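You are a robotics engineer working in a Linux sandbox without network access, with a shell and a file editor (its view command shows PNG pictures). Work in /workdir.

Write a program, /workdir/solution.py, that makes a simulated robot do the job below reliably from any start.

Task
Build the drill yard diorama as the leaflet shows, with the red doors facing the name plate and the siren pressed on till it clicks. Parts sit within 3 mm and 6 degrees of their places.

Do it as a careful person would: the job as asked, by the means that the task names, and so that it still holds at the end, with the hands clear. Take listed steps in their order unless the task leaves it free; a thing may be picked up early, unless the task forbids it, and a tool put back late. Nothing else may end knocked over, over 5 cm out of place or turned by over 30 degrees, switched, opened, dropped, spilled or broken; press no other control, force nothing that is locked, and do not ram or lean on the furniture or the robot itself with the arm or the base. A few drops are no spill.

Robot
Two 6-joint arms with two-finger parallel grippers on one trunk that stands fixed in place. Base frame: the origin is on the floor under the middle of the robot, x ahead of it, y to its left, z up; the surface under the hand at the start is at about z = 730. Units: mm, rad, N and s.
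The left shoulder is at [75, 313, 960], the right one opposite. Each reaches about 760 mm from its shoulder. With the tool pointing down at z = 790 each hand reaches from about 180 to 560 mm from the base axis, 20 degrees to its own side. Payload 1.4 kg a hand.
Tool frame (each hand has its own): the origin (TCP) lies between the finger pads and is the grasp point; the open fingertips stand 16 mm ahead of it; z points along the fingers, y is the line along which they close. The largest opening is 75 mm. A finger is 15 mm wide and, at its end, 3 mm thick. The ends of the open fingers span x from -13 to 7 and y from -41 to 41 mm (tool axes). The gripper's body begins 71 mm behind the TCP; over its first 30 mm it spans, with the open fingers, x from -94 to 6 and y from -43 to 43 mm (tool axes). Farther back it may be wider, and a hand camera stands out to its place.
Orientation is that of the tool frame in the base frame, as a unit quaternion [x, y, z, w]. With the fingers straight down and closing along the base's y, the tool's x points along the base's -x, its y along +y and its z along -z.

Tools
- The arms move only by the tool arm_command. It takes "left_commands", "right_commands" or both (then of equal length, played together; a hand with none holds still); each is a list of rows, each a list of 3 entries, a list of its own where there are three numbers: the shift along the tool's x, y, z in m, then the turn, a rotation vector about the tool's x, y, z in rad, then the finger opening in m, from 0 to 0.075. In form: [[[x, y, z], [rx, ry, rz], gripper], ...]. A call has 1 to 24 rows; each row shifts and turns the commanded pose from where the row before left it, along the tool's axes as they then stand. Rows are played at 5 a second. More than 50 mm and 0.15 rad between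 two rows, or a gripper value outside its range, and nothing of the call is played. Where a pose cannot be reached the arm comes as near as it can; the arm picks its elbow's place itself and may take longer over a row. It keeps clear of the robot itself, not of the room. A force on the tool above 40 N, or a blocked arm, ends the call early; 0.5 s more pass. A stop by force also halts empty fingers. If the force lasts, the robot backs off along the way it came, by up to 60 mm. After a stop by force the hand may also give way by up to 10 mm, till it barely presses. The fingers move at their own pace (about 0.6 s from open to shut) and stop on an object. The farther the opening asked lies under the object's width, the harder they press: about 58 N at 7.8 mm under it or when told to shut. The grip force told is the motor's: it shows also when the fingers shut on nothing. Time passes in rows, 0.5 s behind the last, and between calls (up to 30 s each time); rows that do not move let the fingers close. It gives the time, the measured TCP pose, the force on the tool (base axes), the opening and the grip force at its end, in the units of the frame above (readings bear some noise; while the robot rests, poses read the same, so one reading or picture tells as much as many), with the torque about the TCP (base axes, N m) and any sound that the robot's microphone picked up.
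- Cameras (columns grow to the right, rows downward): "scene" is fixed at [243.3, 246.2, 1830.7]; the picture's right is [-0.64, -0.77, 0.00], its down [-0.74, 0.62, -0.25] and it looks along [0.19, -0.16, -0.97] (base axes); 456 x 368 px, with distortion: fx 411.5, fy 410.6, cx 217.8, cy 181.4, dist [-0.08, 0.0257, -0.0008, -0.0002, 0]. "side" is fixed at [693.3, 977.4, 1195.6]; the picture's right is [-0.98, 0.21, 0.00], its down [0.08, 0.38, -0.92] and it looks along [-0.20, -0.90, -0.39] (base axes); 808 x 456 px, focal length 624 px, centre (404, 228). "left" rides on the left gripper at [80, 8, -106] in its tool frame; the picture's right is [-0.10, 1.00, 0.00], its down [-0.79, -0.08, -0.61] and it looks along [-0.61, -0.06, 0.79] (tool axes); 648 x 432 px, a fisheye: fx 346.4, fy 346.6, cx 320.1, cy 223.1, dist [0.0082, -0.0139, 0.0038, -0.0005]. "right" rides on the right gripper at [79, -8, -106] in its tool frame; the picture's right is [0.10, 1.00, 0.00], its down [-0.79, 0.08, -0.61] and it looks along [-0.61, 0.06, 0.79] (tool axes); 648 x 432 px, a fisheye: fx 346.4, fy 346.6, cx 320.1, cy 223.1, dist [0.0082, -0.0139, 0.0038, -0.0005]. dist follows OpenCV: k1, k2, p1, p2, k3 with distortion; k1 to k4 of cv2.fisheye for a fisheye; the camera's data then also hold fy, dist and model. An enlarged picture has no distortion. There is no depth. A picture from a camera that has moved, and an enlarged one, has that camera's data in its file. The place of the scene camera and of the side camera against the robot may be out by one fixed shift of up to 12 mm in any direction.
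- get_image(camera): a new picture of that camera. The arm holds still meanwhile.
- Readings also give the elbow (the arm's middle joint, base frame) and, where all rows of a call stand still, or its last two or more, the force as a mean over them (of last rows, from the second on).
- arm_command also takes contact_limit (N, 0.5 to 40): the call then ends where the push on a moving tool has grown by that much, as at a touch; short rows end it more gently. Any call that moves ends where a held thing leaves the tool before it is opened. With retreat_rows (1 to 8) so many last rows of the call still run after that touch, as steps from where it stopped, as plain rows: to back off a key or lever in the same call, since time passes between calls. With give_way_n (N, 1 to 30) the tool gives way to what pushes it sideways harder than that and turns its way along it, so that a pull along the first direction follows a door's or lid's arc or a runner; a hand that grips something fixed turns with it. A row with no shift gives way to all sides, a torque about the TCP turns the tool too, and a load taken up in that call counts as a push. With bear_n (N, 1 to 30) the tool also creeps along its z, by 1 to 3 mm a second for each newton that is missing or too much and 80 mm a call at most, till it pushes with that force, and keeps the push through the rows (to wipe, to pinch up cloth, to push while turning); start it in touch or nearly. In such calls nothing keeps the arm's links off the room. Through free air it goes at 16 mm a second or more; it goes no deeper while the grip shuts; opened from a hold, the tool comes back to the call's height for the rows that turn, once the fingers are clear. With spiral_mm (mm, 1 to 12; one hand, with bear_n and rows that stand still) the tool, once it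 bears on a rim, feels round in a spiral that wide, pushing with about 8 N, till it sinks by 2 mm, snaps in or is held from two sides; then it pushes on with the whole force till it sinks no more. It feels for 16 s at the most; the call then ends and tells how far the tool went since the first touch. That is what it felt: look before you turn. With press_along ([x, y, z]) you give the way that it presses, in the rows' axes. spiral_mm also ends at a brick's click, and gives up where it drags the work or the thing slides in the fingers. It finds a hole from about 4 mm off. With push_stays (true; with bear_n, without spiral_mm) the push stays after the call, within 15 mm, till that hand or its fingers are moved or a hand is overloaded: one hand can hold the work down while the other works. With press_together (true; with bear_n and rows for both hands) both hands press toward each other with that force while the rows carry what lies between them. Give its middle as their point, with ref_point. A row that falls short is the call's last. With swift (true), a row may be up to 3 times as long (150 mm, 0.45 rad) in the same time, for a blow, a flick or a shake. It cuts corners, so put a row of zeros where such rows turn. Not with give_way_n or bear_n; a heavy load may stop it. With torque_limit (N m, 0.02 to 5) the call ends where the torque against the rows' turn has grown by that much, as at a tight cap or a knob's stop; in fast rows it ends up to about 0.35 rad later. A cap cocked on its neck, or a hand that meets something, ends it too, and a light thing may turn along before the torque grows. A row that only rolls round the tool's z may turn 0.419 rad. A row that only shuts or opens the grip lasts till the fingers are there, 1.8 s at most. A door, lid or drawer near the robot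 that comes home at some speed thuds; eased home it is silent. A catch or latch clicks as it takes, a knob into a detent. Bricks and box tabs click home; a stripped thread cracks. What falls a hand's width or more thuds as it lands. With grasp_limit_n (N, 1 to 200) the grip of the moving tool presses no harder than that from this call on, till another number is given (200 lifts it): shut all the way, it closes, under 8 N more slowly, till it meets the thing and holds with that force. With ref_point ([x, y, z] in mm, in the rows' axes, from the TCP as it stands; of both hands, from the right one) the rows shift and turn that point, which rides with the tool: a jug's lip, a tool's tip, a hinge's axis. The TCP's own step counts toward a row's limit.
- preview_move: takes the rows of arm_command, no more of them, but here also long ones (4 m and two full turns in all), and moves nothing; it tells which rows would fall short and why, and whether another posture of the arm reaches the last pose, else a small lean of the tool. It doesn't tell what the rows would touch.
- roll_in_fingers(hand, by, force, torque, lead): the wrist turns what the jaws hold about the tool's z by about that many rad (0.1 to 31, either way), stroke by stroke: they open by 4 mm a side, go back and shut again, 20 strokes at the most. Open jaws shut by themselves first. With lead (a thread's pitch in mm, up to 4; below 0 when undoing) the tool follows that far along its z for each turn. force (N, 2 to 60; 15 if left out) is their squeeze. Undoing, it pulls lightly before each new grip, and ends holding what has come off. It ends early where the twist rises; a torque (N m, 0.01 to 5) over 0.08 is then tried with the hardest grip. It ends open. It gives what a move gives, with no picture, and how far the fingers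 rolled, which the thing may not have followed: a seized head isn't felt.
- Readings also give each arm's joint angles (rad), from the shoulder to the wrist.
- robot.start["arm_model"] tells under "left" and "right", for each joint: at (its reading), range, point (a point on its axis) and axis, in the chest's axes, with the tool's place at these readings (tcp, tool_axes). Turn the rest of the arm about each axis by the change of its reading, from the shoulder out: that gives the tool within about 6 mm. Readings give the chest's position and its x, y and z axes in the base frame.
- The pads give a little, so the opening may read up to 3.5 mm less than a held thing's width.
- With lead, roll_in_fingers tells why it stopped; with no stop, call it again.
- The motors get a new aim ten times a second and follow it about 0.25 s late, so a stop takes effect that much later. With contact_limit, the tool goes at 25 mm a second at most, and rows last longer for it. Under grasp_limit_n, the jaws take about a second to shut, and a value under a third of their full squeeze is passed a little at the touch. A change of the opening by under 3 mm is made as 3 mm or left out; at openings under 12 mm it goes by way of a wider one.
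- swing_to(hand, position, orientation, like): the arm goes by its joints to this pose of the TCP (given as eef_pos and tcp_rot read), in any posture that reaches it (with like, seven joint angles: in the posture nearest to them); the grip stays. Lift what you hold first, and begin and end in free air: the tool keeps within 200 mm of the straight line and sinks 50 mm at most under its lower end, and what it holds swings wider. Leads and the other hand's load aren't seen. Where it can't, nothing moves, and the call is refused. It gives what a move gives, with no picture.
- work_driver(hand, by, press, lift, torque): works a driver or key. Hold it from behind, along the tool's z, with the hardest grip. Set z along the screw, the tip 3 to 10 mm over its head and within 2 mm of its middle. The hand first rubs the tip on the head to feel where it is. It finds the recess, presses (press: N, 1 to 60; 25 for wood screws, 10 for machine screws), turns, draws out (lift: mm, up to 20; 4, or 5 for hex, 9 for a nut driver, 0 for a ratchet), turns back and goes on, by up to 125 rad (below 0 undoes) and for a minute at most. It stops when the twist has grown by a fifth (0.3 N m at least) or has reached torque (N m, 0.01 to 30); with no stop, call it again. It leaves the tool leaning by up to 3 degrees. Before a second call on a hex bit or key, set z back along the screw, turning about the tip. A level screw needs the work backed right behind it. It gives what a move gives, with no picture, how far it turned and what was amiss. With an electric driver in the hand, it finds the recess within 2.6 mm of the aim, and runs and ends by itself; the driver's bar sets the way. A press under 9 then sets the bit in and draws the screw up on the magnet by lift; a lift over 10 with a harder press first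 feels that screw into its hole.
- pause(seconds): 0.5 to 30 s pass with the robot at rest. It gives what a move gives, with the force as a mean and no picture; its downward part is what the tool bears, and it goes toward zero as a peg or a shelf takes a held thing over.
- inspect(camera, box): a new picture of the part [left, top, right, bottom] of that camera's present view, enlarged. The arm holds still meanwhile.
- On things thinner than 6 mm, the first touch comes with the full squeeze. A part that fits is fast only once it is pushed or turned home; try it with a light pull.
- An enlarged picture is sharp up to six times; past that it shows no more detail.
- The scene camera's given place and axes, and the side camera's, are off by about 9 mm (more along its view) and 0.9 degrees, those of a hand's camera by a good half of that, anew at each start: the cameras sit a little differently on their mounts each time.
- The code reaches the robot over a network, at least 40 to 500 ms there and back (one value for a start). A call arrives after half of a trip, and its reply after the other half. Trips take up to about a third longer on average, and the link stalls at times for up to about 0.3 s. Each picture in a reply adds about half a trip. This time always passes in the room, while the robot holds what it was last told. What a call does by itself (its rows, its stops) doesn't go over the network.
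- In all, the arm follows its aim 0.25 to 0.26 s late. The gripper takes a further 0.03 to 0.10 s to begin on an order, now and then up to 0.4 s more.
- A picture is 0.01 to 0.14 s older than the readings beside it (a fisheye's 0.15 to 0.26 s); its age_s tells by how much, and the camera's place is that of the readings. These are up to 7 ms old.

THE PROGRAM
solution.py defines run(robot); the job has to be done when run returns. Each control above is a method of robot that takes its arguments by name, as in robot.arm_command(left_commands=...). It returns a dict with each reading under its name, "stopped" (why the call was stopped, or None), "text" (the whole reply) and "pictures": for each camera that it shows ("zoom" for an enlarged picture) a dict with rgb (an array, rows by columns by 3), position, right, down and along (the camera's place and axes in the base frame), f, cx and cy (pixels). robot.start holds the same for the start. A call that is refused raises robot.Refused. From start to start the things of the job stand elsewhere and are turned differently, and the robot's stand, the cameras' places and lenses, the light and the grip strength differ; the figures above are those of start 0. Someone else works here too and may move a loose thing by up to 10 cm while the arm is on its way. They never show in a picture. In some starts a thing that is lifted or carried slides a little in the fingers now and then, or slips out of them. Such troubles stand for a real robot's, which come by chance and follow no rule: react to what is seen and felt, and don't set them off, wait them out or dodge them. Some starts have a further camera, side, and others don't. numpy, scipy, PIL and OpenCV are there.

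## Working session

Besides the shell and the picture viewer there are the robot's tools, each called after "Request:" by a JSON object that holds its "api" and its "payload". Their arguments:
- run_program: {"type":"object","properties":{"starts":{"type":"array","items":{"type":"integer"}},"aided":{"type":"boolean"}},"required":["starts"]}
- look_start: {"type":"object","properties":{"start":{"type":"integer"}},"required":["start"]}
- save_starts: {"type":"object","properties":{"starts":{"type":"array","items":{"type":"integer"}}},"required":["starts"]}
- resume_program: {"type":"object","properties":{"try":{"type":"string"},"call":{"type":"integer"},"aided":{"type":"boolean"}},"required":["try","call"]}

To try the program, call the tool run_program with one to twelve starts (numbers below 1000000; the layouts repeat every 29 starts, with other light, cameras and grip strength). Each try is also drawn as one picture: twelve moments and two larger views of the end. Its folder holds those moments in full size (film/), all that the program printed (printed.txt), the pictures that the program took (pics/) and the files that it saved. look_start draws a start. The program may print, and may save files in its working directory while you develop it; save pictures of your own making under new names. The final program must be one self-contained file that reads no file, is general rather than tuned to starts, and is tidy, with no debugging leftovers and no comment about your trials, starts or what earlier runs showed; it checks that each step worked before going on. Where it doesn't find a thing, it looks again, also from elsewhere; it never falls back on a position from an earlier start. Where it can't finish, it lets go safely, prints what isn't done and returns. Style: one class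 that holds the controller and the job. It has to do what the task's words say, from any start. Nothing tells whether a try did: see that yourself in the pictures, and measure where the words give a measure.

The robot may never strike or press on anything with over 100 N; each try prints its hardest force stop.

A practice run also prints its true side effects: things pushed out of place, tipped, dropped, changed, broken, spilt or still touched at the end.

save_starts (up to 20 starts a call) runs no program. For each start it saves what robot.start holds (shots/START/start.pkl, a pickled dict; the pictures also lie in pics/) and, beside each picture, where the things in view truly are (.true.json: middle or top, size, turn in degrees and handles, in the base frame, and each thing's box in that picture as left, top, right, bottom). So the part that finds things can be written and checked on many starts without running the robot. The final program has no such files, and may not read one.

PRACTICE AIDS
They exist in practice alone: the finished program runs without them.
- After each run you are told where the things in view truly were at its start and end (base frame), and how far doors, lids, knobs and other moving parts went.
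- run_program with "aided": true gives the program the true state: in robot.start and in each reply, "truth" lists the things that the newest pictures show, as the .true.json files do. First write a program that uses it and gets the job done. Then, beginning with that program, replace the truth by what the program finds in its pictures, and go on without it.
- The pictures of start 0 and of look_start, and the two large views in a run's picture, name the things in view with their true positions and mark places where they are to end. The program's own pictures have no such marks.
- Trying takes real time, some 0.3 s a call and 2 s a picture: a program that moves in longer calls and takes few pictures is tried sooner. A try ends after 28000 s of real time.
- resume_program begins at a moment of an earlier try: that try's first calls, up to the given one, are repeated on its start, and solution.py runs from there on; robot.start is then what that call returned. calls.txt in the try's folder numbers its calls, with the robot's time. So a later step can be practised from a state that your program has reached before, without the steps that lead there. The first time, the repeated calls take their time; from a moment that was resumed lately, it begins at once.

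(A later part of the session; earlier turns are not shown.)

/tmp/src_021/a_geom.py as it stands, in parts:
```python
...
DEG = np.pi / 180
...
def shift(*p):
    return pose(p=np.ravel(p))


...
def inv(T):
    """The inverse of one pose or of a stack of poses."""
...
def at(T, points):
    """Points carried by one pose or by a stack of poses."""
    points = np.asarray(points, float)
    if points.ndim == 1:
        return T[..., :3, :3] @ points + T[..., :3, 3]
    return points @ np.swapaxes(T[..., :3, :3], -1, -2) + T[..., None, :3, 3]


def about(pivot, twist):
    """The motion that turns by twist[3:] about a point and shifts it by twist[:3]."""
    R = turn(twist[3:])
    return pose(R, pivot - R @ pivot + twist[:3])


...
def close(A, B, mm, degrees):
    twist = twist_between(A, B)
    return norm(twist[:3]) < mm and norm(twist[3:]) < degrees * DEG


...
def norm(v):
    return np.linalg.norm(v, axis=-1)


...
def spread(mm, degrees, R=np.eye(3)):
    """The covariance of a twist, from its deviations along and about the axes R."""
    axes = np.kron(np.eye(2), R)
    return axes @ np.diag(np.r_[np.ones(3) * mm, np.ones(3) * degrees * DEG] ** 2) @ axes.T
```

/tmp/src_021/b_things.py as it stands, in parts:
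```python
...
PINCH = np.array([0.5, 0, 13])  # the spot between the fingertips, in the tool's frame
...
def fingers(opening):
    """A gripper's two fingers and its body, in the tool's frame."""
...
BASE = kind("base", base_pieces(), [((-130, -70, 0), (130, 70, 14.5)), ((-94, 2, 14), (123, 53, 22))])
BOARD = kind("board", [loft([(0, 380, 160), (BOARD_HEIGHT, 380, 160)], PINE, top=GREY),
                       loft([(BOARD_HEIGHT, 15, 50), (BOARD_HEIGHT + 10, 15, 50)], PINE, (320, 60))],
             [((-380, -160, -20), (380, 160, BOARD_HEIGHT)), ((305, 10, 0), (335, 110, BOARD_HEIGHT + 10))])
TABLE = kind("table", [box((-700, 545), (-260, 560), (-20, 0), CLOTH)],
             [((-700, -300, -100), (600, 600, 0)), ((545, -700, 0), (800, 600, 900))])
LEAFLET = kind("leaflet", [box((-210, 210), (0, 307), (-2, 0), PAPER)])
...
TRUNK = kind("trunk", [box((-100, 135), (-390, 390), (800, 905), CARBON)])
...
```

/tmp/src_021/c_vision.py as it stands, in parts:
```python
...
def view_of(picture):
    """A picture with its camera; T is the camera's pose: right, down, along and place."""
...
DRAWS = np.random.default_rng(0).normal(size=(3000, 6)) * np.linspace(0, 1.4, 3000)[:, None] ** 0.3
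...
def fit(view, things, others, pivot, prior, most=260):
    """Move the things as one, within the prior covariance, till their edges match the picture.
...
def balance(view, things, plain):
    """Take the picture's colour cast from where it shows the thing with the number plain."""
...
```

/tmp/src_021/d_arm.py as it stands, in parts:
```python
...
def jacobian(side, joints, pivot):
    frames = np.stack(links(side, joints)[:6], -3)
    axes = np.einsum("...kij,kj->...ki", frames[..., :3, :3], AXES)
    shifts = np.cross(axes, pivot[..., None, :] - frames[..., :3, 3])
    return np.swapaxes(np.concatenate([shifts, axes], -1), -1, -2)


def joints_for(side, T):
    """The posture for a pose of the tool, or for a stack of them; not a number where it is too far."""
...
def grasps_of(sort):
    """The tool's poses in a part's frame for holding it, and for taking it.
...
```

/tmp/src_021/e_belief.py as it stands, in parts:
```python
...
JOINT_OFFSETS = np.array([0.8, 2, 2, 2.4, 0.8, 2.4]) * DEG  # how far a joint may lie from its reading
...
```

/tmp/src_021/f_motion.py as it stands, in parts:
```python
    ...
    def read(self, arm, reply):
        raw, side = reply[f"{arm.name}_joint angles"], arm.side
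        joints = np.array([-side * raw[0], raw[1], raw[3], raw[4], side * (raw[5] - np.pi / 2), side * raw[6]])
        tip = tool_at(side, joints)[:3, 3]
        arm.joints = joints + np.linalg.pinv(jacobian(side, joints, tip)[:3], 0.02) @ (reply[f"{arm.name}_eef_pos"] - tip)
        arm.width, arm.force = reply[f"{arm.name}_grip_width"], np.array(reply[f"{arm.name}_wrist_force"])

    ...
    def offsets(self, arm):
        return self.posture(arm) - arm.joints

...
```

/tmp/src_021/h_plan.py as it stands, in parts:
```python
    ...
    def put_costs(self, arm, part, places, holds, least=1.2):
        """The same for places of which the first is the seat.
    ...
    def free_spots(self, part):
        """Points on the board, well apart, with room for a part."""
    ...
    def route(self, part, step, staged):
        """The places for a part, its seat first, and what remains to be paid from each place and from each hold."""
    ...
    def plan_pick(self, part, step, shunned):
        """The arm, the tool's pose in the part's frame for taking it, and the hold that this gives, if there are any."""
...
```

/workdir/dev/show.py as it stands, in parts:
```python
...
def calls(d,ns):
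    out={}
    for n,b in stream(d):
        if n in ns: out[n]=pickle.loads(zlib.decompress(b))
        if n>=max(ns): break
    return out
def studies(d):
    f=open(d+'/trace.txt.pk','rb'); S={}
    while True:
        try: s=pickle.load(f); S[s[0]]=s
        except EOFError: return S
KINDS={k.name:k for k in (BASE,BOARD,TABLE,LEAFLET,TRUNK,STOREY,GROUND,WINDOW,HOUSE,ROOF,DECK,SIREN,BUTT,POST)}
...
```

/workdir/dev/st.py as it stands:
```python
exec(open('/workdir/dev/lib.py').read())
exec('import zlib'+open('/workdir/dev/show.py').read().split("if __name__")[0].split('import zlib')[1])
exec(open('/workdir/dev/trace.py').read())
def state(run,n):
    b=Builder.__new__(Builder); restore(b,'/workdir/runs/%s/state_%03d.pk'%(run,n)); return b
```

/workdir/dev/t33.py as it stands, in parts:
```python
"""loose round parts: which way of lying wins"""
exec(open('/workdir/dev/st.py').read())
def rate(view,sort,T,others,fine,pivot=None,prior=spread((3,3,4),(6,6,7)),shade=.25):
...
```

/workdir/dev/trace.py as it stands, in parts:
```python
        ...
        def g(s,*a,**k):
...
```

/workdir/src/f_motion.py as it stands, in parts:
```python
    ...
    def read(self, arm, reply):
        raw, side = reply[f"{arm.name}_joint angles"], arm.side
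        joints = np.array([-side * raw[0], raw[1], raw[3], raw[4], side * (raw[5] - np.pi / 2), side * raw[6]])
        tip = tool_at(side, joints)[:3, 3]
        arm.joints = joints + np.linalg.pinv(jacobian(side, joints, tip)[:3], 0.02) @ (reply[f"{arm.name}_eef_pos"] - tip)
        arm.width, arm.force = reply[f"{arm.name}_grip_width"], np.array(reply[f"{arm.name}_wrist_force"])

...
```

```bash
cd /workdir; cat > /tmp/t40.py <<'EOF'
exec(open('/workdir/dev/st.py').read())
b=state('021_start3',176); st=b.steps[2]; p=b.parts[2]
for a in b.arms: print(a.name,b.offsets(a)/DEG)
r=b.route(p,st,True); g=grasps_of(p.sort)
C=np.array([b.put_costs(a,p,r.places,g.holds).min(1) for a in b.arms])
for i in np.argsort(r.remaining)[:10]:
    T=r.places[i]; print(i,T[:3,3],round(np.arctan2(T[1,0],T[0,0])/DEG),'rem %.1f'%r.remaining[i],'L %.1f R %.1f'%(C[0,i].min(),C[1,i].min()),np.isfinite(C[:,i]).sum(1))
arm,take,hold=b.plan_pick(p,st,[]); print(arm.name,at(hold,PINCH),r.onward.min(1))
p.parent=arm; p.T=inv(hold); arm.load=p; arm.step=st
r=b.route(p,st,True); c=b.put_costs(arm,p,r.places,inv(p.T)[None],0)[...,0].min(1)
for i in np.argsort(c+r.remaining)[:6]:
    T=r.places[i]; print(i,T[:3,3],round(np.arctan2(T[1,0],T[0,0])/DEG),T[2,2],'rem %.1f put %.1f'%(r.remaining[i],c[i]))
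print(np.array(b.free_spots(p)))
EOF
python3 /tmp/t40.py
```

```text
left [ 1.04 -0.15 -0.27 -0.95 -2.35 -0.78]
right [ 0.37  0.15 -0.26 -1.31 -1.88  0.67]
0 [545.11  74.07 798.92] -90 rem 0.0 L 1.1 R 2.1 [190  45]
23 [534.48 431.56 738.01] 120 rem 9.1 L 1.1 R inf [43  0]
27 [609.36 296.49 737.22] 60 rem 9.4 L 1.6 R inf [19  0]
22 [534.48 431.56 738.01] 90 rem 9.6 L 1.1 R inf [32  0]
24 [534.48 431.56 738.01] 150 rem 10.4 L 1.1 R inf [24  0]
12 [ 503.97 -108.41  736.48] 150 rem 10.4 L 2.0 R 1.1 [ 1 23]
6 [ 413.9  -183.32  736.69] 150 rem 10.4 L 2.0 R 1.0 [ 1 34]
30 [609.36 296.49 737.22] 150 rem 10.4 L 1.7 R inf [8 0]
21 [534.48 431.56 738.01] 60 rem 10.4 L 1.1 R inf [21  0]
11 [ 503.97 -108.41  736.48] 120 rem 10.4 L 2.0 R 1.0 [ 1 41]
right [16.  0.  8.] [1.44 2.37]
6 [ 413.9  -183.32  736.69] 150 1.0 rem 10.4 put 1.0
5 [ 413.9  -183.32  736.69] 120 1.0 rem 10.4 put 1.1
23 [ 503.97 -108.41  736.48] 120 1.0 rem 10.4 put 1.1
1 [ 413.9  -183.32  736.69] 0 1.0 rem 18.7 put 1.1
4 [ 413.9  -183.32  736.69] 90 1.0 rem 18.7 put 1.1
2 [ 413.9  -183.32  736.69] 30 1.0 rem 18.7 put 1.1
[[ 413.9  -183.32  736.69]
 [ 503.97 -108.41  736.48]
 [ 623.99  -93.52  735.93]
 [ 534.48  431.56  738.01]
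 [ 609.36  296.49  737.22]]
```

```bash
cd /workdir; for r in runs/02[01]_start*; do echo "$r: $(grep -B2 -E "SEATED (lantern|water|siren)|pick (lantern|water|siren)" $r/trace.txt | awk '/misfit/{m=$0; sub(/.*misfit/,"",m)} /SEATED|  pick/{if(m!="") printf "%s%s%s | ", ($3=="pick"?"NO ":""), substr($4,1,1), m; m=""}' | tr -s ' ')"; done | cut -c1-700
```

```text
runs/020_start1: 
runs/020_start21: w [ 0.5 -0.3 0.1] 0.5d | 
runs/020_start28: w [ 0.9 0.2 -0.2] 0.3d | r [ 0.6 0.7 -1.9] 0.9d | s [0.4 0.3 1.9] 0.1d | NO l [ 3.6 3. -1.2] 2.0d | l [ 0.7 2.4 -0.4] 1.2d | l [-2.1 0.4 0.6] 2.1d | w [ 0. -0.8 -0.4] 1.1d | s [-0. -0.2 0.3] 0.0d | l [ 1.5 1.3 -2.1] 0.5d | l [ 1.6 -0.5 -2.1] 0.3d | 
runs/020_start4: w [ 1. -1.1 -0. ] 1.8d | r [ 0.8 -0.2 -2.5] 0.7d | s [ 0.4 -0.3 1.2] 0.3d | l [-0.2 0.3 -1.2] 0.3d | l [-2.2 -0.4 0.5] 1.8d | w [ 0.9 -0.4 -0.1] 1.2d | s [0.1 0.4 1.1] 1.2d | l [ 0.8 1.1 -1.5] 0.1d | l [ 1.3 -0.7 -1.6] 0.3d | 
runs/021_start0: w [ 0.2 -1.1 2.1] 0.9d | r [ 1.2 0.1 -2. ] 0.5d | s [-0.8 -0. 2.2] 0.7d | NO l [ 3. 3.3 -0.7] 1.2d | NO l [0.4 2.8 0.3] 1.8d | NO l [0.9 2.6 0.4] 1.5d | NO l [0.5 2.9 0.4] 1.5d | NO l [0.8 2.9 0. ] 1.5d | l [0.6 2. 0.5] 1.0d | l [ 2.2 0.6 -3.4] 1.4d | l [ 0.9 -0.6 -1. ] 0.3d | l [ 1.1 1.2 -1.3] 0.1d | s [-0.2 -0.4 0.4] 0.0d | w [ 0.3 -0.1 0.2] 1.3d | 
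runs/021_start1: w [ 1.5 -0.3 0.3] 2.4d | r [ 0.2 0.2 -2. ] 0.6d | s [0.5 0.2 1.4] 0.3d | l [ 1.7 1.4 -0.7] 0.8d | NO l [-2. 2.1 0.5] 2.3d | NO l [-2.8 2.4 0.8] 2.9d | NO l [-1.9 2.2 0.2] 2.5d | l [-0.1 -1.8 0.5] 1.4d | l [ 1.7 -0.8 -2.2] 0.4d | l [ 1.7 1.8 -1.8] 0.3d | s [0.6 0.4 0.8] 1.8d | w [ 0.4 -0. -0.4] 1.0d | 
runs/021_start13: w [ 1.3 -1. 0.3] 2.4d | r [ 0.3 0.7 -1.5] 0.5d | s [-0.1 -0.3 2.4] 0.5d | l [ 2. 0.5 -0.7] 0.9d | NO l [ 2.7 4.4 -0.1] 0.1d | NO l [-2. 2.7 -0.5] 2.3d | l [ 0.7 -1.6 -0.3] 1.0d | l [ 1.4 -0.7 -2.1] 0.0d | l [ 1.4 1.2 -2.2] 0.4d | s [0.5 0.4 0.3] 0.0d | w [ 0.3 -0.3 -0.2] 1.2d | 
runs/021_start20: w [ 1.7 -0. -0.5] 0.9d | r [ 0.3 0.1 -2. ] 0.4d | s [ 0.4 -0. 2.1] 0.3d | l [ 1.2 0.4 -0.9] 0.3d | l [-1.2 0.2 0.1] 1.2d | l [ 1.1 -0.4 -1.9] 0.4d | l [ 1.6 1. -1.2] 0.3d | s [ 0.5 -0.3 1.1] 1.3d | w [ 0. -0.1 -0.1] 1.2d | 
runs/021_start21: w [ 0.4 -0.4 0.2] 0.6d | r [ 0. -0.2 -2.4] 0.9d | s [0. 0. 1.2] 0.1d | NO l [ 4. 0.8 -2. ] 3.4d | l [ 1.1 1. -0.5] 0.4d | NO l [-3.3 0.4 -1. ] 2.2d | l [-2. 0. -0.1] 1.8d | l [ 1.6 -0.9 -1.4] 0.1d | l [ 1.8 1.2 -1.7] 0.1d | s [0.2 0.2 1.1] 1.5d | w [ 0.5 -0.7 0.2] 1.2d | 
runs/021_start3: w [ 0.6 -0.7 0. ] 1.4d | r [ 0.3 -0.5 -1.7] 0.9d | s [0.3 0.2 1.3] 2.0d | NO l [3. 2.3 0.1] 2.5d | l [-0.8 0. -1.2] 0.8d | l [ 1.2 -0.7 0.3] 0.3d | l [ 1.9 -0.8 -2.3] 0.3d | l [ 1.6 1.6 -2.4] 0.2d | s [-0.1 0. 1. ] 1.8d | w [ 0.8 0.2 -0.3] 1.2d | 
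```

```bash
cd /workdir; awk '$1>=25 && $1<=186' runs/021_start0/trace.txt | grep -v "plan_\|F \[\| see " | cut -c1-130 | head -130
```

```text
 25    50  pick water butt water butt
 25    50     -> right at [ 412.  -280.1  728.6] pinch [ 0.  0. 25.] tilt 31 
 27    53   reconsider right water butt
 28    53     -> right at [ 409.  -281.4  737.8] pinch [ 0.  0. 25.] tilt 25 
 30    58   lose roof
 30    58   found ('roof', [355, -100, 761], 0.99)
 30    58   reconsider right water butt
 31    58     -> right at [ 418.9 -280.3  739.2] pinch [ 0.  0. 25.] tilt 37 
 33    64   reconsider right water butt
 36    67     miss [ 1.3 -1.8 -1.2] [ 1.1 -0.8  0.2] 2.1 step [-8  0  0 -9  5  3]
 37    69     miss [-0.9 -0.9  0.3] [ 0.5 -0.6  0.3] 1.1 step [ 0  0  0  5 -3 -7]
 38    71   grip 0 -> 28.6
 41    73     load 0.31 [-2.4  0.5 17.8] axis [ 62  -4 -78] anchor [-2.1  0.  18. ]
 41    73  put right
 41    73     -> base [548.5  16.7 760.2] tilt 39
 44    77     load 0.45 [-2.4  0.5 17.8] axis [ 62  -4 -78] anchor [-2.4  0.5 17.8]
 44    77   aim right 
 47    80      load 0.42 [-2.4  0.5 17.8] axis [ 63  -5 -78] anchor [-2.4  0.5 17.8]
 47    80      miss [-2.9  0.6 -3.8] [ 0.2  0.9 -0. ] 3.7 step [ 0  0  0  9 18 -4]
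 50    82      load 0.42 [-2.4  0.6 17.7] axis [ 62  -5 -78] anchor [-2.4  0.5 17.8]
 50    82      miss [-3.   0.8 -4.1] [ 0.  1. -0.] 4.1 step [ 0  0  0 10 20  0]
 53    85      load 0.43 [-2.3  0.6 17.6] axis [ 62  -5 -78] anchor [-2.4  0.5 17.8]
 53    85      miss [-2.4  0.8 -4.2] [ 0.2  0.6 -0. ] 3.6 step [ 0  0  0  6 18 -3]
 56    87      load 0.43 [-2.3  0.6 17.6] axis [ 62  -5 -78] anchor [-2.4  0.5 17.8]
 56    87      miss [-2.1  0.6 -4.3] [ 0.1  0.5 -0. ] 3.3 step [ 0  4  0  3 14 -3]
 59    90      load 0.43 [-2.3  0.6 17.6] axis [ 62  -5 -78] anchor [-2.4  0.5 17.8]
 59    90      miss [-2.2  0.8 -4.1] [ 0.1  0.5 -0. ] 3.5 step [ 0  3  0  4 15 -3]
 62    92      load 0.43 [-2.3  0.6 17.6] axis [ 62  -5 -78] anchor [-2.4  0.5 17.8]
 62    92      miss [-2.2  0.9 -4.2] [-0.   0.4 -0. ] 3.5 step [ 0  3  0  3 15 -2]
 65    94      load 0.42 [-2.3  0.6 17.6] axis [ 62  -5 -78] anchor [-2.4  0.5 17.8]
 65    94      miss [-2.   0.7 -4.4] [-0.   0.4 -0. ] 3.4 step [ 0  4  0  3 13  0]
 65    94   lower right 
 68    97      load 0.42 [-2.4  0.5 17.7] axis [ 63  -5 -78] anchor [-2.4  0.5 17.8]
 68    97      misfit [ 4.3 -2.8 13.6] 1.0d
 68    97   aim right 
 71   100      load 0.43 [-2.7  0.4 18.1] axis [ 63  -4 -78] anchor [-2.4  0.5 17.8]
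 71   100      miss [-0.4 -0.   0.6] [-1.6 -0.6 -0. ] 1.4 step [0 0 0 4 0 8]
 71   100   lower right 
 74   103      load 0.43 [-2.7  0.4 18.1] axis [ 63  -4 -78] anchor [-2.4  0.5 17.8]
 74   103      misfit [ 1.6  1.1 11.7] 1.8d
 74   103      miss [ -1.6  -1.1 -14.2] [-1.7 -0.6 -0. ] 18.0 step [  0   0  61 -69   0  26]
 77   106      load 0.40 [-2.5  0.3 18.1] axis [ 62  -2 -78] anchor [-2.4  0.5 17.8]
 77   106      misfit [ 3.1  1.2 11.5] 2.5d
 77   106   aim right 
 80   108      load 0.47 [-2.5  0.3 18.1] axis [ 62  -2 -78] anchor [-2.4  0.5 17.8]
 80   108      miss [ 0.4 -3.5  0.4] [-1.1 -0.  -0. ] 4.6 step [  0   3   0   6 -19   5]
 83   111      load 0.46 [-2.5  0.4 18. ] axis [ 63  -3 -78] anchor [-2.4  0.5 17.8]
 83   111      miss [ 0.5 -2.2  0.3] [-0.1 -0.4  0. ] 2.9 step [  0   0   0   0 -12  -5]
 86   113      load 0.45 [-2.5  0.4 17.9] axis [ 63  -3 -78] anchor [-2.4  0.5 17.8]
 86   113      miss [ 0.7 -1.9  0.2] [-0.3 -0.3  0. ] 2.6 step [  0   0   0   0 -11   0]
 89   116      load 0.46 [-2.5  0.4 18. ] axis [ 63  -3 -78] anchor [-2.4  0.5 17.8]
 89   116      miss [ 0.8 -1.8  0.2] [-0.3 -0.3  0. ] 2.6 step [  0   0   0   0 -11   0]
 92   118      load 0.45 [-2.5  0.4 18. ] axis [ 63  -3 -78] anchor [-2.4  0.5 17.8]
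 92   118      miss [ 1.  -1.6  0.3] [-0.2 -0.3  0. ] 2.4 step [  0   0   0   0 -10   2]
 95   121      load 0.46 [-2.6  0.6 17.7] axis [ 64  -4 -77] anchor [-2.4  0.5 17.8]
 95   121      miss [ 1.4 -0.4 -0.7] [ 0.8 -1.2  0. ] 2.2 step [  0   4   0 -10  -8  -8]
 98   123      load 0.41 [-2.   0.7 17.2] axis [ 62  -6 -78] anchor [-2.4  0.5 17.8]
 98   123      miss [0.3 2.7 0. ] [ 2.5 -0.2  0. ] 3.8 step [  0   0   0 -10  12 -17]
 98   123   lower right 
101   126      load 0.40 [-2.2  0.6 17.5] axis [ 62  -5 -78] anchor [-2.4  0.5 17.8]
101   126      misfit [ 1.1 -1.3 12.3] 2.7d
101   126      miss [ -1.1   1.3 -14.7] [2.6 0.5 0. ] 18.6 step [  0   0  56 -77  15 -13]
104   129      load 0.41 [-2.   0.7 17.3] axis [ 62  -5 -78] anchor [-2.4  0.5 17.8]
104   129      misfit [ 1.1 -1.6 12.2] 3.7d
104   129      miss [ -1.2   1.6 -14.6] [2.9 2.4 0. ] 18.7 step [-19   0   0   0  97  -2]
107   133      load 0.42 [-2.1  0.6 17.5] axis [ 62  -5 -78] anchor [-2.4  0.5 17.8]
107   133      misfit [ 1.6 -1.4 12.4] 1.6d
107   133   aim right 
110   136      load 0.42 [-2.9  0.7 18.6] axis [ 62  -5 -78] anchor [-3.5  0.5 19.5]
110   136      miss [-0.8  2.7  1.2] [ 0.3 -0.2  0. ] 3.3 step [ 0 -6  0  0 16 -4]
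113   138      load 0.41 [-2.9  0.6 18.3] axis [ 63  -4 -77] anchor [-3.5  0.5 19.5]
113   138      miss [ 0.7 -0.9  1.2] [-1.2 -1.2  0. ] 2.1 step [ 0  0  0  0 -9  4]
116   140      load 0.41 [-2.9  0.4 18.5] axis [ 63  -3 -78] anchor [-3.5  0.5 19.5]
116   140      miss [-0.1 -0.8  0.8] [-1.3 -0.8 -0. ] 1.8 step [ 0  0  0  3 -5  6]
116   140   lower right 
119   143      load 0.41 [-2.9  0.4 18.4] axis [ 63  -3 -78] anchor [-3.5  0.5 19.5]
119   143      misfit [ 1.3  1.7 11. ] 1.0d
119   143      miss [ -1.3  -1.7 -13.6] [-1.  -0.3 -0. ] 17.2 step [  0   0  57 -64   0  15]
122   146      load 0.40 [-2.9  0.3 18.6] axis [ 63  -2 -78] anchor [-3.5  0.5 19.5]
122   146      misfit [ 3.2  1.8 11.2] 2.4d
122   146   aim right 
125   149      load 0.40 [-2.   0.2 17.1] axis [ 63  -2 -78] anchor [-1.3  0.5 16.1]
125   149      miss [-1.5 -0.8 -0.6] [-0.4  0.  -0. ] 1.9 step [0 0 0 9 3 0]
128   151      load 0.40 [-2.   0.2 17.1] axis [ 63  -2 -78] anchor [-1.3  0.5 16.1]
128   151      miss [-1.  -0.4 -0.6] [-0.4 -0.1 -0. ] 1.2 step [0 0 0 5 2 0]
128   151   lower right 
131   154      load 0.39 [-1.9  0.2 17.2] axis [ 63  -2 -78] anchor [-1.3  0.5 16.1]
131   154      misfit [ 2.4  1.5 13. ] 0.6d
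131   154   !! RuntimeError('the water butt does not go into its place')
131   154  withdraw left
131   154  withdraw right
132   157  put right
132   157     -> base [547.6  17.  755.1] tilt 39
135   167   lose siren
135   167   found ('siren', [392, 27, 751], 1.0)
136   167     load 0.39 [-1.9  0.2 17. ] axis [ 62  -2 -78] anchor [-1.3  0.5 16.1]
136   167   aim right 
139   170      load 0.39 [-1.8  0.4 16.8] axis [ 63  -3 -78] anchor [-1.3  0.5 16.1]
139   170      miss [-1.9  1.9 -0.5] [-0.2  0.6 -0. ] 3.3 step [ 0  5  0  0 16 -5]
142   172      load 0.35 [-1.8  0.5 16.7] axis [ 62  -4 -78] anchor [-1.3  0.5 16.1]
142   172      miss [ 0.3 -0.2  0.2] [-1.3  0.4 -0. ] 1.0 step [ 0  0  0  0  0 -6]
142   172   lower right 
145   175      load 0.34 [-1.8  0.6 16.7] axis [ 62  -5 -78] anchor [-1.3  0.5 16.1]
145   175      misfit [ 1.1  0.8 11.7] 1.5d
145   175      miss [ -1.1  -0.8 -14.1] [-1.4  0.7 -0. ] 17.8 step [  0  27   0 -17  -4  -4]
148   178      load 0.34 [-1.8  0.6 16.7] axis [ 62  -4 -78] anchor [-1.3  0.5 16.1]
148   178      misfit [ 1.   1.1 11.3] 1.8d
148   178      miss [ -1.   -1.1 -13.7] [-1.8  0.  -0. ] 17.3 step [  0  25   0 -17  -7   5]
151   181      load 0.35 [-1.8  0.6 16.6] axis [ 62  -5 -78] anchor [-1.3  0.5 16.1]
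151   181      misfit [ 1.3  0.8 11.2] 2.3d
151   181   aim right 
154   184      load 0.39 [-2.1  0.4 16.8] axis [ 63  -3 -78] anchor [-1.3  0.5 16.1]
154   184      miss [1.7 1.7 1.2] [ 1.2 -1.8  0. ] 3.0 step [  0   0   0 -13   7  10]
157   186      load 0.36 [-1.8  0.5 16.7] axis [ 63  -4 -78] anchor [-1.3  0.5 16.1]
157   186      miss [ 0.2 -1.2 -0.8] [ 0.  -0.7  0. ] 1.7 step [ 0  0  0  0 -8  9]
157   186   lower right 
160   189      load 0.36 [-1.8  0.5 16.7] axis [ 63  -3 -78] anchor [-1.3  0.5 16.1]
160   189      misfit [ 1.   2.4 11.8] 0.7d
160   189      miss [ -1.   -2.4 -14.3] [-0.2 -0.6  0. ] 18.1 step [  0   0  52 -59 -14   0]
163   192      load 0.37 [-1.8  0.4 16.7] axis [ 63  -3 -78] anchor [-1.3  0.5 16.1]
163   192      misfit [ 1.   2.6 11.6] 1.6d
163   192   aim right 
166   194      load 0.38 [-2.4  0.5 17.6] axis [ 63  -3 -78] anchor [-2.4  0.5 17.8]
166   194      miss [-1.4 -1.1  0.7] [0.3 0.5 0. ] 2.6 step [ 0 -3  0 12 -4  0]
169   197      load 0.34 [-3.1  0.2 18. ] axis [ 64   0 -77] anchor [-2.4  0.5 17.8]
169   197      miss [1.9 1.  2.6] [ 2.  -1.6  0. ] 2.7 step [  0 -30  59 -61   3   0]
172   199      load 0.36 [-2.2  0.6 17.3] axis [ 62  -4 -78] anchor [-2.4  0.5 17.8]
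172   199      miss [ 0.2 -0.8  1.9] [-0.2  1.5 -0. ] 2.1 step [  0  -5   0   9  -5 -12]
175   202      load 0.38 [-2.4  0.6 17.5] axis [ 63  -3 -78] anchor [-2.4  0.5 17.8]
175   202      miss [-0.3  0.6 -0.8] [0.6 1.  0. ] 1.2 step [  0   0   0   0   4 -10]
```

```bash
cd /workdir; awk '$1<=72' runs/021_start0/trace.txt | grep -E "see |found|F \[" | cut -c1-330
```

```text
  4     5   see scene base 0.47/221 20.4mm 0.6d; board 0.35/246 3.7mm 0.3d
 12     5    see scene base 0.49/220 0.6mm 0.1d; board 0.41/245 0.4mm 0.1d
 12     5    found ('water butt', [415, -286, 751], 1.0) ('pump house', [685, 153, 769], 0.98) ('roof', [357, -108, 746], 0.99) ('storey', [381, 234, 772], 1.0) ('storey', [575, 291, 771], 1.0) ('storey', [689, 318, 769], 0.98) ('roof deck', [453, 482, 756], 1.0) ('siren', [399, 20, 750], 1.0) ('lantern post', [610, -211, 787], 
 14    20   see left base 0.53/210 16.5mm 4.6d; board 0.72/238 1.8mm 1.2d; lanter 0.54/59 3.0mm 0.2d; lanter 0.55/30 3.3mm 0.2d
 16    25   see left base 0.52/223 3.6mm 0.9d; roof 0.48/237 10.0mm 0.6d
 18    30   see left base 0.57/210 2.1mm 0.2d
 21    39   found ('siren', [386, 9, 746], 1.0)
 21    39   found ('roof', [357, -145, 744], 0.99)
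 21    39   see right base 0.35/214 36.4mm 2.2d; NO water  0.02/89 1.1mm 0.3d; pump h 0.35/139 2.7mm 0.4d; NO roof 0.01/240 0.2mm 0.0d; storey 0.37/220 3.0mm 0.4d; window 0.54/228 4.5mm 0.8d; NO siren 0.03/62 0.1mm 0.0d; NO lanter 0.10/24 0.1mm 0.0d; roof 0.38/240 1.9mm 1.2d
 23    46   see right NO base 0.16/216 5.5mm 2.0d; NO board 0.12/241 7.3mm 1.0d; NO pump h 0.16/186 12.1mm 1.1d; NO ground 0.13/254 3.8mm 0.4d; NO window 0.07/249 8.2mm 0.5d; NO window 0.11/245 8.0mm 0.8d; NO siren 0.00/51 0.0mm 0.0d; NO lanter 0.08/55 1.8mm 0.2d; NO lanter 0.10/81 1.7mm 0.4d
 25    50   see right NO base 0.05/215 6.9mm 0.6d; NO board 0.02/123 0.9mm 0.3d; NO pump h 0.10/57 10.9mm 1.0d; NO roof 0.02/236 8.0mm 0.4d; NO ground 0.04/209 3.9mm 0.4d; NO window 0.00/133 0.2mm 0.0d; NO siren 0.00/50 0.1mm 0.0d
 27    53   see right board 0.40/239 6.2mm 0.7d; water  0.70/220 13.2mm 5.0d; lanter 0.70/84 5.1mm 1.2d; lanter 0.61/174 1.7mm 1.2d
 30    58   found ('roof', [355, -100, 761], 0.99)
 30    58   see right base 0.49/101 9.7mm 1.0d; water  0.55/255 4.2mm 5.9d; NO roof 0.01/241 2.1mm 0.3d; NO roof d 0.16/23 0.4mm 0.0d; NO siren 0.14/26 1.5mm 0.5d; roof 0.50/240 1.5mm 1.3d
 33    64   see right board 0.49/244 2.8mm 0.6d; water  0.49/257 3.9mm 1.9d; lanter 0.73/94 2.2mm 0.2d
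 36    67   see right board 0.51/238 2.0mm 0.3d; water  0.63/257 3.7mm 2.0d
 40    73   see right board 0.50/239 1.5mm 0.3d
 41    73   see right 
 43    77   see right base 0.30/193 4.1mm 0.3d; board 0.57/241 2.9mm 0.2d; NO pump h 0.20/234 0.4mm 0.4d; NO roof 0.14/231 5.3mm 1.6d; NO window 0.01/50 0.0mm 0.0d; lanter 0.69/74 1.8mm 0.1d
 44    77   see right base 0.21/87 0.5mm 0.0d
 46    80    see right base 0.30/188 2.1mm 0.3d; NO pump h 0.21/231 0.3mm 0.4d; NO roof 0.15/230 4.5mm 1.8d; NO window 0.00/81 0.0mm 0.0d
 47    80    see right base 0.26/89 0.3mm 0.0d
 49    82    see right base 0.30/190 0.2mm 0.1d; NO pump h 0.21/235 0.2mm 0.4d; NO roof 0.15/230 4.7mm 1.4d; NO window 0.00/88 0.0mm 0.0d
 50    82    see right base 0.25/85 0.2mm 0.0d
 52    85    see right base 0.30/192 1.0mm 0.2d; NO pump h 0.21/233 0.2mm 0.4d; NO roof 0.15/230 4.9mm 1.5d; NO window 0.00/89 0.0mm 0.0d
 53    85    see right base 0.26/88 0.1mm 0.0d
 55    87    see right base 0.30/190 0.6mm 0.1d; NO pump h 0.22/234 0.3mm 0.4d; NO roof 0.15/230 4.8mm 1.5d; NO window 0.00/90 0.0mm 0.0d
 56    87    see right base 0.27/93 0.1mm 0.0d
 58    90    see right base 0.30/191 1.0mm 0.1d; NO pump h 0.21/233 0.2mm 0.4d; NO roof 0.15/230 4.6mm 1.4d; NO window 0.00/90 0.0mm 0.0d
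 59    90    see right base 0.26/87 0.2mm 0.0d
 61    92    see right base 0.30/189 0.6mm 0.1d; NO pump h 0.21/233 0.2mm 0.4d; NO roof 0.15/230 4.8mm 1.6d; NO window 0.00/89 0.0mm 0.0d
 62    92    see right base 0.26/89 0.2mm 0.0d
 64    94    see right base 0.30/191 0.4mm 0.1d; NO pump h 0.21/234 0.3mm 0.4d; NO roof 0.15/229 4.8mm 1.6d; NO window 0.00/89 0.0mm 0.0d
 65    94    see right base 0.26/91 0.1mm 0.0d
 66    97      F [-0.9  0.9  5.1] [543.3  18.4 811.5]
 67    97    see right base 0.33/189 2.5mm 0.4d; pump h 0.53/233 4.4mm 0.6d; roof 0.59/232 3.9mm 1.1d; NO window 0.10/62 0.6mm 0.0d
 68    97    see right base 0.31/86 0.2mm 0.0d
 70   100    see right base 0.35/194 2.5mm 0.2d; pump h 0.57/235 2.0mm 0.3d; NO window 0.18/88 1.0mm 0.1d
 71   100    see right base 0.37/99 0.2mm 0.0d
```

```bash
cd /workdir; cat dev/rec.py; sed -n 1,40p dev/show.py | cut -c1-220; for r in runs/01[2-9]_start* runs/02*_start*; do [ -f $r/trace.txt ] && echo "$(basename $r): $(awk '$1<=26' $r/trace.txt | grep -oE "see (left|right) (NO )?base [0-9./]+ [0-9.]+mm" | awk '{printf "%s%s:%s ", ($3=="NO"?"!":""), substr($(NF-1),2,3), $NF}' | sed 's/mm//g')"; done
```

```text
"""Recording proxy and replay for development."""
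import pickle, time, numpy as np, zlib
class Cap(BaseException): pass
class Rec:
    Cap=Cap
    def __init__(s,robot,sim=1200,real=4000):
        s.r=robot; s.start=robot.start; s.Refused=robot.Refused; s.f=open('log.pk','wb'); s.n=0; s.time=0; s.truth={}; s.put(('start',None,robot.start))
        s.sim=sim+s.time; s.real=time.time()+real
    def put(s,x):
        pickle.dump(zlib.compress(pickle.dumps(x),1),s.f); s.f.flush()
        s.time=x[2].get('time',s.time); s.last=x[2]
    def __getattr__(s,name):
        def call(**k):
            if s.time>s.sim or time.time()>s.real: raise Cap('cap')
            r=getattr(s.r,name)(**k); s.n+=1; s.put((name,k,r)); return r
        return call
def load(d):
    f=open(d+'/log.pk','rb'); L=[]
    while True:
        try: L.append(pickle.loads(zlib.decompress(pickle.load(f))))
        except EOFError: return L
"""show.py RUN n n n ... : pictures of those calls with the filter's belief drawn in."""
from lib import *
import zlib
def stream(d):
    f=open(d+'/log.pk','rb'); n=0
    while True:
        try: b=pickle.load(f)
        except EOFError: return
        yield n,b; n+=1
def calls(d,ns):
    out={}
    for n,b in stream(d):
        if n in ns: out[n]=pickle.loads(zlib.decompress(b))
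        if n>=max(ns): break
    return out
def studies(d):
    f=open(d+'/trace.txt.pk','rb'); S={}
    while True:
        try: s=pickle.load(f); S[s[0]]=s
        except EOFError: return S
KINDS={k.name:k for k in (BASE,BOARD,TABLE,LEAFLET,TRUNK,STOREY,GROUND,WINDOW,HOUSE,ROOF,DECK,SIREN,BUTT,POST)}
if __name__=='__main__':
    d=glob.glob('/workdir/runs/'+sys.argv[1])[0]; opts=[a for a in sys.argv[2:] if '=' in a]; ns=[int(a) for a in sys.argv[2:] if '=' not in a]
    o=dict(a.split('=') for a in opts); C=calls(d,ns); S=studies(d); ims=[]
    for n in ns:
        name,k,r=C[n]; v=view_of(list(r['pictures'].values())[-1])
        if n in S and 'raw' not in o:
            _,T,f,c,things,tool=S[n][:6]; v.T=T
            th=[(KINDS[a].form,b) for a,b in things if a not in('table','trunk')]
            if tool: th.append((fingers(round(tool[1])),tool[0]))
            im=overlay(v,th,up=2)
        else: im=cv2.resize((255*(v.rgb/255.)**.8).astype('u1'),None,fx=2,fy=2,interpolation=cv2.INTER_CUBIC)
        if 'crop' in o:
            a,b,c_,d_=[2*int(x) for x in o['crop'].split(',')]; im=im[b:d_,a:c_]
        ims.append(im)
    cols=int(o.get('cols',2)); mont(ims,'/tmp/s.png',cols=cols,w=int(o.get('w',1500//cols)),labels=ns)
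012_start11: .47:13.0 .44:3.7 .45:7.9 .53:13.8 .55:3.0 .45:6.1 
012_start14: .44:10.6 .45:7.4 .48:4.3 .46:4.2 .45:11.0 .49:2.6 .43:1.7 
012_start2: .49:21.7 .45:4.5 .55:1.4 .50:8.1 .46:7.3 
012_start26: .43:8.1 .44:9.0 .49:4.2 .48:10.7 .45:20.1 .51:2.8 .40:2.2 
012_start5: .52:17.5 .51:3.7 .56:2.0 .50:18.6 .43:11.7 .53:2.9 
012_start7: .53:10.9 .52:3.4 .58:2.0 .46:9.2 .39:2.8 .43:4.9 
014_start14: .45:11.5 .45:7.5 .47:3.7 .45:4.8 .44:11.5 .49:2.9 
014_start4: .47:10.3 .50:6.3 .57:3.0 .48:20.0 .45:7.1 .53:2.5 
014_start7: .53:10.8 .52:3.1 .58:2.0 .47:9.2 .39:2.7 .43:5.7 
014_start9: .54:18.1 .48:4.3 .55:1.4 .47:21.5 .41:8.9 .51:1.7 
016_start0: .54:15.9 .52:2.2 .55:3.1 .52:23.6 .45:8.9 .45:4.8 
016_start12: .52:10.9 .45:7.0 .48:4.1 .46:16.8 .42:1.3 .43:8.4 
016_start21: .54:12.2 .50:4.1 .45:3.1 .51:8.2 .42:4.2 .52:1.0 
016_start4: .46:10.0 .50:6.1 .57:3.4 .50:19.4 .45:8.5 .53:2.3 
016_start8: .49:8.8 .48:5.5 .51:3.9 .44:14.8 .46:2.6 .38:4.1 
016_start9: .53:17.8 .48:4.5 .56:1.2 .48:22.2 .42:9.0 .51:1.3 
017_start12: .46:13.4 .45:7.2 .47:3.0 .46:17.6 .41:1.7 .43:6.7 
017_start4: .45:9.7 .50:6.3 .57:3.1 .47:19.8 .45:8.0 .53:2.5 
017_start8: .48:8.3 .45:5.5 .50:4.4 .45:13.9 .46:2.7 .39:4.9 
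017_start9: .53:17.9 .48:4.2 .55:1.1 .48:21.8 .41:9.1 .51:1.7 
018_start12: .51:11.0 .44:7.1 .47:5.3 .47:18.8 .40:2.4 .41:4.0 
018_start4: .47:10.0 .50:5.2 .56:3.9 .49:17.8 .44:10.0 .53:2.1 
018_start8: .47:10.2 .47:3.0 .52:2.3 .44:12.3 .46:0.8 .38:4.7 
018_start9: .54:17.0 .48:4.3 .56:1.5 .48:21.1 .42:8.1 .51:1.7 
019_start0: .52:16.6 .52:3.7 .56:2.5 .52:24.2 .42:7.1 .45:3.1 
019_start3: .52:22.4 .52:2.5 .49:2.8 .50:3.3 .42:3.6 .45:2.8 
019_start4: .47:9.7 .50:5.4 .57:4.1 .48:17.6 .46:9.7 .53:2.1 
019_start9: .53:17.3 .47:4.1 .56:2.5 .48:20.2 .42:6.8 .50:1.5 
020_start1: .49:7.4 .44:5.3 .55:0.7 .52:15.0 .49:7.1 .57:1.5 
020_start21: .54:11.8 .50:2.9 .44:2.8 .52:7.6 .43:4.2 .51:0.8 
020_start28: .42:13.1 .46:9.6 .52:1.7 .50:19.9 .45:6.6 .54:2.6 
020_start4: .47:9.6 .50:4.5 .57:3.7 .49:17.6 .45:9.9 .53:2.1 
021_start0: .53:16.5 .52:3.6 .57:2.1 .35:36.4 !.16:5.5 !.05:6.9 
021_start1: .49:9.2 .49:4.7 .46:3.9 .53:14.2 .47:3.2 .58:2.1 
021_start13: .50:19.9 .50:9.7 .46:2.9 .47:5.8 .42:4.8 .49:2.5 
021_start20: .55:9.2 .51:7.2 .46:3.3 .47:11.3 .50:2.9 .40:6.6 
021_start21: .48:16.1 .46:9.5 .46:3.6 .52:7.2 .43:4.3 .50:0.9 
021_start3: .51:22.0 .53:2.9 .46:2.9 .50:1.3 .42:5.5 .46:3.0 
```

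```bash
cd /workdir; cat > dev/t41.py <<'EOF'
# first hand views: how often does the base fit land wrongly when the arm's offsets are drawn anew?
exec(open('/workdir/dev/st.py').read())
import copy
def cases(run):
    d='/workdir/runs/'+run; S=studies(d); n0=min(int(f[-6:-3]) for f in glob.glob(d+'/state_*.pk')); b=state(run,n0)
    ns=[n for n in S if 12<n<=n0 and S[n][5]]; C=calls(d,ns)
    for n in ns:
        cam=C[n][1]['camera']; arm=b.arms[cam=='right']; v=view_of(C[n][2]['pictures'][cam]); b.read(arm,C[n][2]) if cam+'_joint angles' in C[n][2] else None
        yield n,b,arm,v,S[n]
if __name__=='__main__':
  rng=np.random.default_rng(0); bad=np.zeros(3); N=0; tt=np.zeros(3)
  for run in sys.argv[1:]:
    for n,b,arm,v,s in cases(run):
        _,Tc,f,c,things,(tool,w)=s; q=joints_for(arm.side,tool)
        things=[(KINDS[a].form,T) for a,T in things]; T=[T for f,T in things if f is BASE.form][0]; others=[(f,T) for f,T in things if f is not BASE.form]
        v.T=Tc; balance(v,things,[f is BOARD.form for f,_ in things].index(True)); pivot=T[:3,3]
        J=jacobian(arm.side,q,pivot); prior=J@np.diag(JOINT_OFFSETS**2)@J.T+spread((9,9,4),(.4,.4,.7))
        ref=fit(v,[(BASE.form,T)],others,pivot,spread(2,.5)); L=np.linalg.cholesky(prior); out=[]
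        for k in range(6):
            M=about(pivot,1.4*L@rng.normal(size=6)); v.T=inv(M)@Tc; oth=others+[(fingers(75),inv(M)@tool)]
            want=inv(M)@ref.motion@T; t0=time.time()
            r=fit(v,[(BASE.form,T)],oth,pivot,prior); ok1=close(r.motion@T,want,5,1.5); tt[0]+=time.time()-t0
            starts=[about(pivot,d)@T for d in DRAWS[::375]@L.T]
            rs=[(fit(v,[(BASE.form,S)],oth,pivot,prior),S) for S in starts]; r2,S=max(rs,key=lambda p:p[0].support); ok2=close(r2.motion@S,want,5,1.5); tt[1]+=time.time()-t0
            r3,S3=max(rs,key=lambda p:p[0].match); ok3=close(r3.motion@S3,want,5,1.5)
            bad+=[not ok1,not ok2,not ok3]; N+=1
            if not(ok1 and ok2): out.append('%.0fmm %s%.2f %s%.2f'%(norm(at(M,pivot)-pivot),'!'*(not ok1),r.match,'!'*(not ok2),r2.match))
        if out: print(run,n,'%.2f'%ref.match,out)
  print(bad,N,tt/N)
EOF
(python3 dev/t41.py 021_start1 021_start13 021_start20 > /tmp/a.txt 2>&1 &); python3 dev/t41.py 021_start21 021_start3 019_start0; sleep 5; cat /tmp/a.txt
```

```text
021_start21 14 0.44 ['90mm !0.11 0.43']
021_start21 17 0.47 ['42mm !0.00 !0.24', '54mm !0.00 !0.24', '50mm !0.27 0.43', '41mm !0.00 !0.32', '51mm !0.02 !0.02']
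021_start21 19 0.45 ['74mm !0.00 !0.00']
021_start21 22 0.50 ['87mm !0.09 0.46', '45mm !0.00 !0.00', '77mm !0.05 0.45']
021_start21 24 0.39 ['103mm !0.06 !0.06']
021_start21 26 0.49 ['59mm !0.25 0.50']
021_start21 38 0.50 ['22mm 0.50 !0.50', '35mm !0.32 0.50', '35mm 0.49 !0.49', '78mm !0.31 !0.43', '64mm !0.00 !0.29', '48mm !0.00 !0.38']
021_start3 14 0.49 ['65mm !0.00 !0.44', '78mm !0.30 !0.30', '96mm !0.02 0.50', '66mm !0.00 0.52']
021_start3 17 0.53 ['56mm !0.00 !0.45', '67mm !0.00 !0.34']
021_start3 19 0.45 ['53mm !0.00 !0.00', '45mm !0.00 !0.00', '47mm !0.00 !0.00', '67mm !0.00 !0.00', '64mm !0.00 !0.00', '68mm !0.00 !0.00']
021_start3 22 0.52 ['51mm !0.18 !0.23', '29mm !0.34 0.46', '46mm !0.31 !0.34', '33mm !0.33 !0.42']
021_start3 24 0.41 ['71mm !0.00 !0.00']
021_start3 26 0.44 ['34mm !0.00 !0.00']
019_start0 14 0.36 ['26mm 0.52 !0.54', '31mm !0.22 0.54', '34mm !0.52 !0.52']
019_start0 16 0.50 ['57mm !0.00 !0.10', '74mm !0.00 !0.31']
019_start0 18 0.57 ['25mm !0.00 !0.51', '18mm !0.53 !0.55', '27mm !0.00 0.45', '42mm !0.00 !0.53']
019_start0 21 0.52 ['22mm !0.38 0.53', '69mm !0.29 !0.34']
019_start0 23 0.41 ['83mm !0.00 !0.00', '103mm !0.00 !0.00']
019_start0 25 0.43 ['47mm !0.00 !0.19', '59mm !0.00 !0.00']
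[48. 39. 41.] 114 [0.11 0.94 0.  ]
021_start1 16 0.50 ['38mm !0.42 !0.42']
021_start1 18 0.47 ['74mm !0.00 !0.00', '36mm !0.28 0.47']
021_start1 21 0.54 ['93mm !0.13 0.50', '46mm !0.00 0.47', '42mm !0.40 !0.44', '85mm !0.04 0.50']
021_start1 23 0.45 ['110mm !0.00 !0.00']
021_start1 25 0.43 ['31mm !0.28 0.51', '56mm !0.22 !0.30']
021_start13 14 0.48 ['64mm !0.31 0.50', '60mm !0.00 !0.55', '53mm !0.26 0.49']
021_start13 17 0.50 ['65mm !0.00 !0.00', '85mm !0.25 !0.27', '87mm !0.03 !0.03', '57mm !0.28 0.47']
021_start13 19 0.46 ['54mm !0.17 !0.17', '76mm !0.00 !0.00']
021_start13 22 0.45 ['29mm !0.24 0.48', '30mm !0.50 !0.15', '62mm !0.29 !0.30']
021_start13 26 0.48 ['46mm !0.19 0.45', '55mm !0.25 !0.25']
021_start20 14 0.50 ['21mm 0.47 !0.30', '34mm !0.32 0.56', '23mm 0.47 !0.36', '49mm !0.38 0.55']
021_start20 16 0.47 ['54mm !0.33 0.42', '39mm !0.00 !0.44']
021_start20 18 0.44 ['35mm !0.24 0.46']
021_start20 21 0.48 ['26mm !0.63 0.45', '18mm !0.47 !0.49', '36mm !0.21 0.48', '30mm !0.56 !0.43', '45mm !0.11 !0.35']
021_start20 24 0.47 ['73mm !0.24 0.48']
021_start20 26 0.34 ['68mm !0.00 !0.00', '93mm !0.00 !0.00']
[37. 22. 21.] 108 [0.12 1.01 0.  ]
```

```bash
cd /workdir; python3 - <<'EOF'
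s=open('dev/t41.py').read()
i=s.index("        for k in range(6):"); j=s.index("        if out:")
s=s[:i]+'''        big=[(f,U) for f,U in things if f in (TABLE.form,) or 0] if 0 else None
        grp=[(BASE.form,T)]+[(f,U) for f,U in others if not any(f is k.form for k in (TABLE,TRUNK,LEAFLET))]
        rest=[(f,U) for f,U in others if f is TABLE.form]; rest=[(f,shift(0,0,-80)@U) for f,U in rest]
        two=[(f,U) for f,U in grp if f is BASE.form or f is BOARD.form]
        for k in range(6):
            M=about(pivot,0.75*L@rng.normal(size=6)); v.T=inv(M)@Tc; fin=[(fingers(75),inv(M)@tool)]
            want=inv(M)@ref.motion@T; res=[]
            def fin_(R,G):
                r=fit(v,[(BASE.form,R@T)],[(f,R@U) for f,U in others]+fin,(R@T)[:3,3],prior if G else spread(5,1)); return r.match,r.motion@R@T
            t0=time.time(); res.append(fin_(np.eye(4),1)); tt[0]+=time.time()-t0
            t0=time.time(); r=fit(v,grp,rest+fin,pivot,prior); res.append(fin_(r.motion,0)); tt[1]+=time.time()-t0
            t0=time.time(); rs=[]
            for d in DRAWS[::500]@L.T*0.6:
                A=about(pivot,d); r=fit(v,[(f,A@U) for f,U in grp],rest+fin,at(A,pivot),prior); rs.append((r.support,r.motion@A))
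            res.append(fin_(max(rs,key=lambda p:p[0])[1],0)); tt[2]+=time.time()-t0
            ok=np.array([close(U,want,5,1.5) for _,U in res]); bad+=~ok; N+=1
            if not ok[1:].all(): out.append('%.0fmm '%norm(at(M,pivot)-pivot)+' '.join('!'*(not o)+'%.2f'%m for o,(m,_) in zip(ok,res)))
'''+s[j:]
open('dev/t41.py','w').write(s)
EOF
(python3 dev/t41.py 021_start1 021_start13 021_start20 > /tmp/a.txt 2>&1 &); python3 dev/t41.py 021_start21 021_start3 019_start0; sleep 5; cat /tmp/a.txt
```

```text
[14.  0.  0.] 114 [0.12 0.24 0.72]
[7. 0. 0.] 108 [0.13 0.24 0.75]
```

```bash
cd /workdir; python3 dev/show.py 021_start0 21 73 118 177 cols=2 w=750; awk '$1>=72 && $1<=190' runs/021_start0/trace.txt | grep -E "see " | cut -c1-150 | awk 'NR%8==1'
```

```text
 73   103    see right base 0.35/195 0.7mm 0.1d; NO window 0.19/86 1.0mm 0.1d
 85   113    see right base 0.36/195 0.8mm 0.2d; NO window 0.12/45 0.6mm 0.0d
 97   123    see right base 0.34/190 0.6mm 0.2d; NO window 0.03/27 0.1mm 0.0d
109   136    see right base 0.35/190 0.7mm 0.2d; NO window 0.12/61 0.7mm 0.0d
121   146    see right base 0.35/190 0.6mm 0.1d; NO window 0.11/59 0.7mm 0.0d
135   167   see right base 0.49/207 9.3mm 0.8d; pump h 0.68/230 2.1mm 0.3d; roof 0.58/228 1.8mm 0.2d; NO siren 0.02/65 0.5mm 0.0d
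147   178    see right base 0.46/201 2.1mm 0.4d
159   189    see right base 0.45/200 1.1mm 0.1d
171   199    see right base 0.46/203 2.4mm 0.2d
185   212    see right base 0.49/211 1.8mm 0.1d; water  0.48/256 1.3mm 1.9d
```

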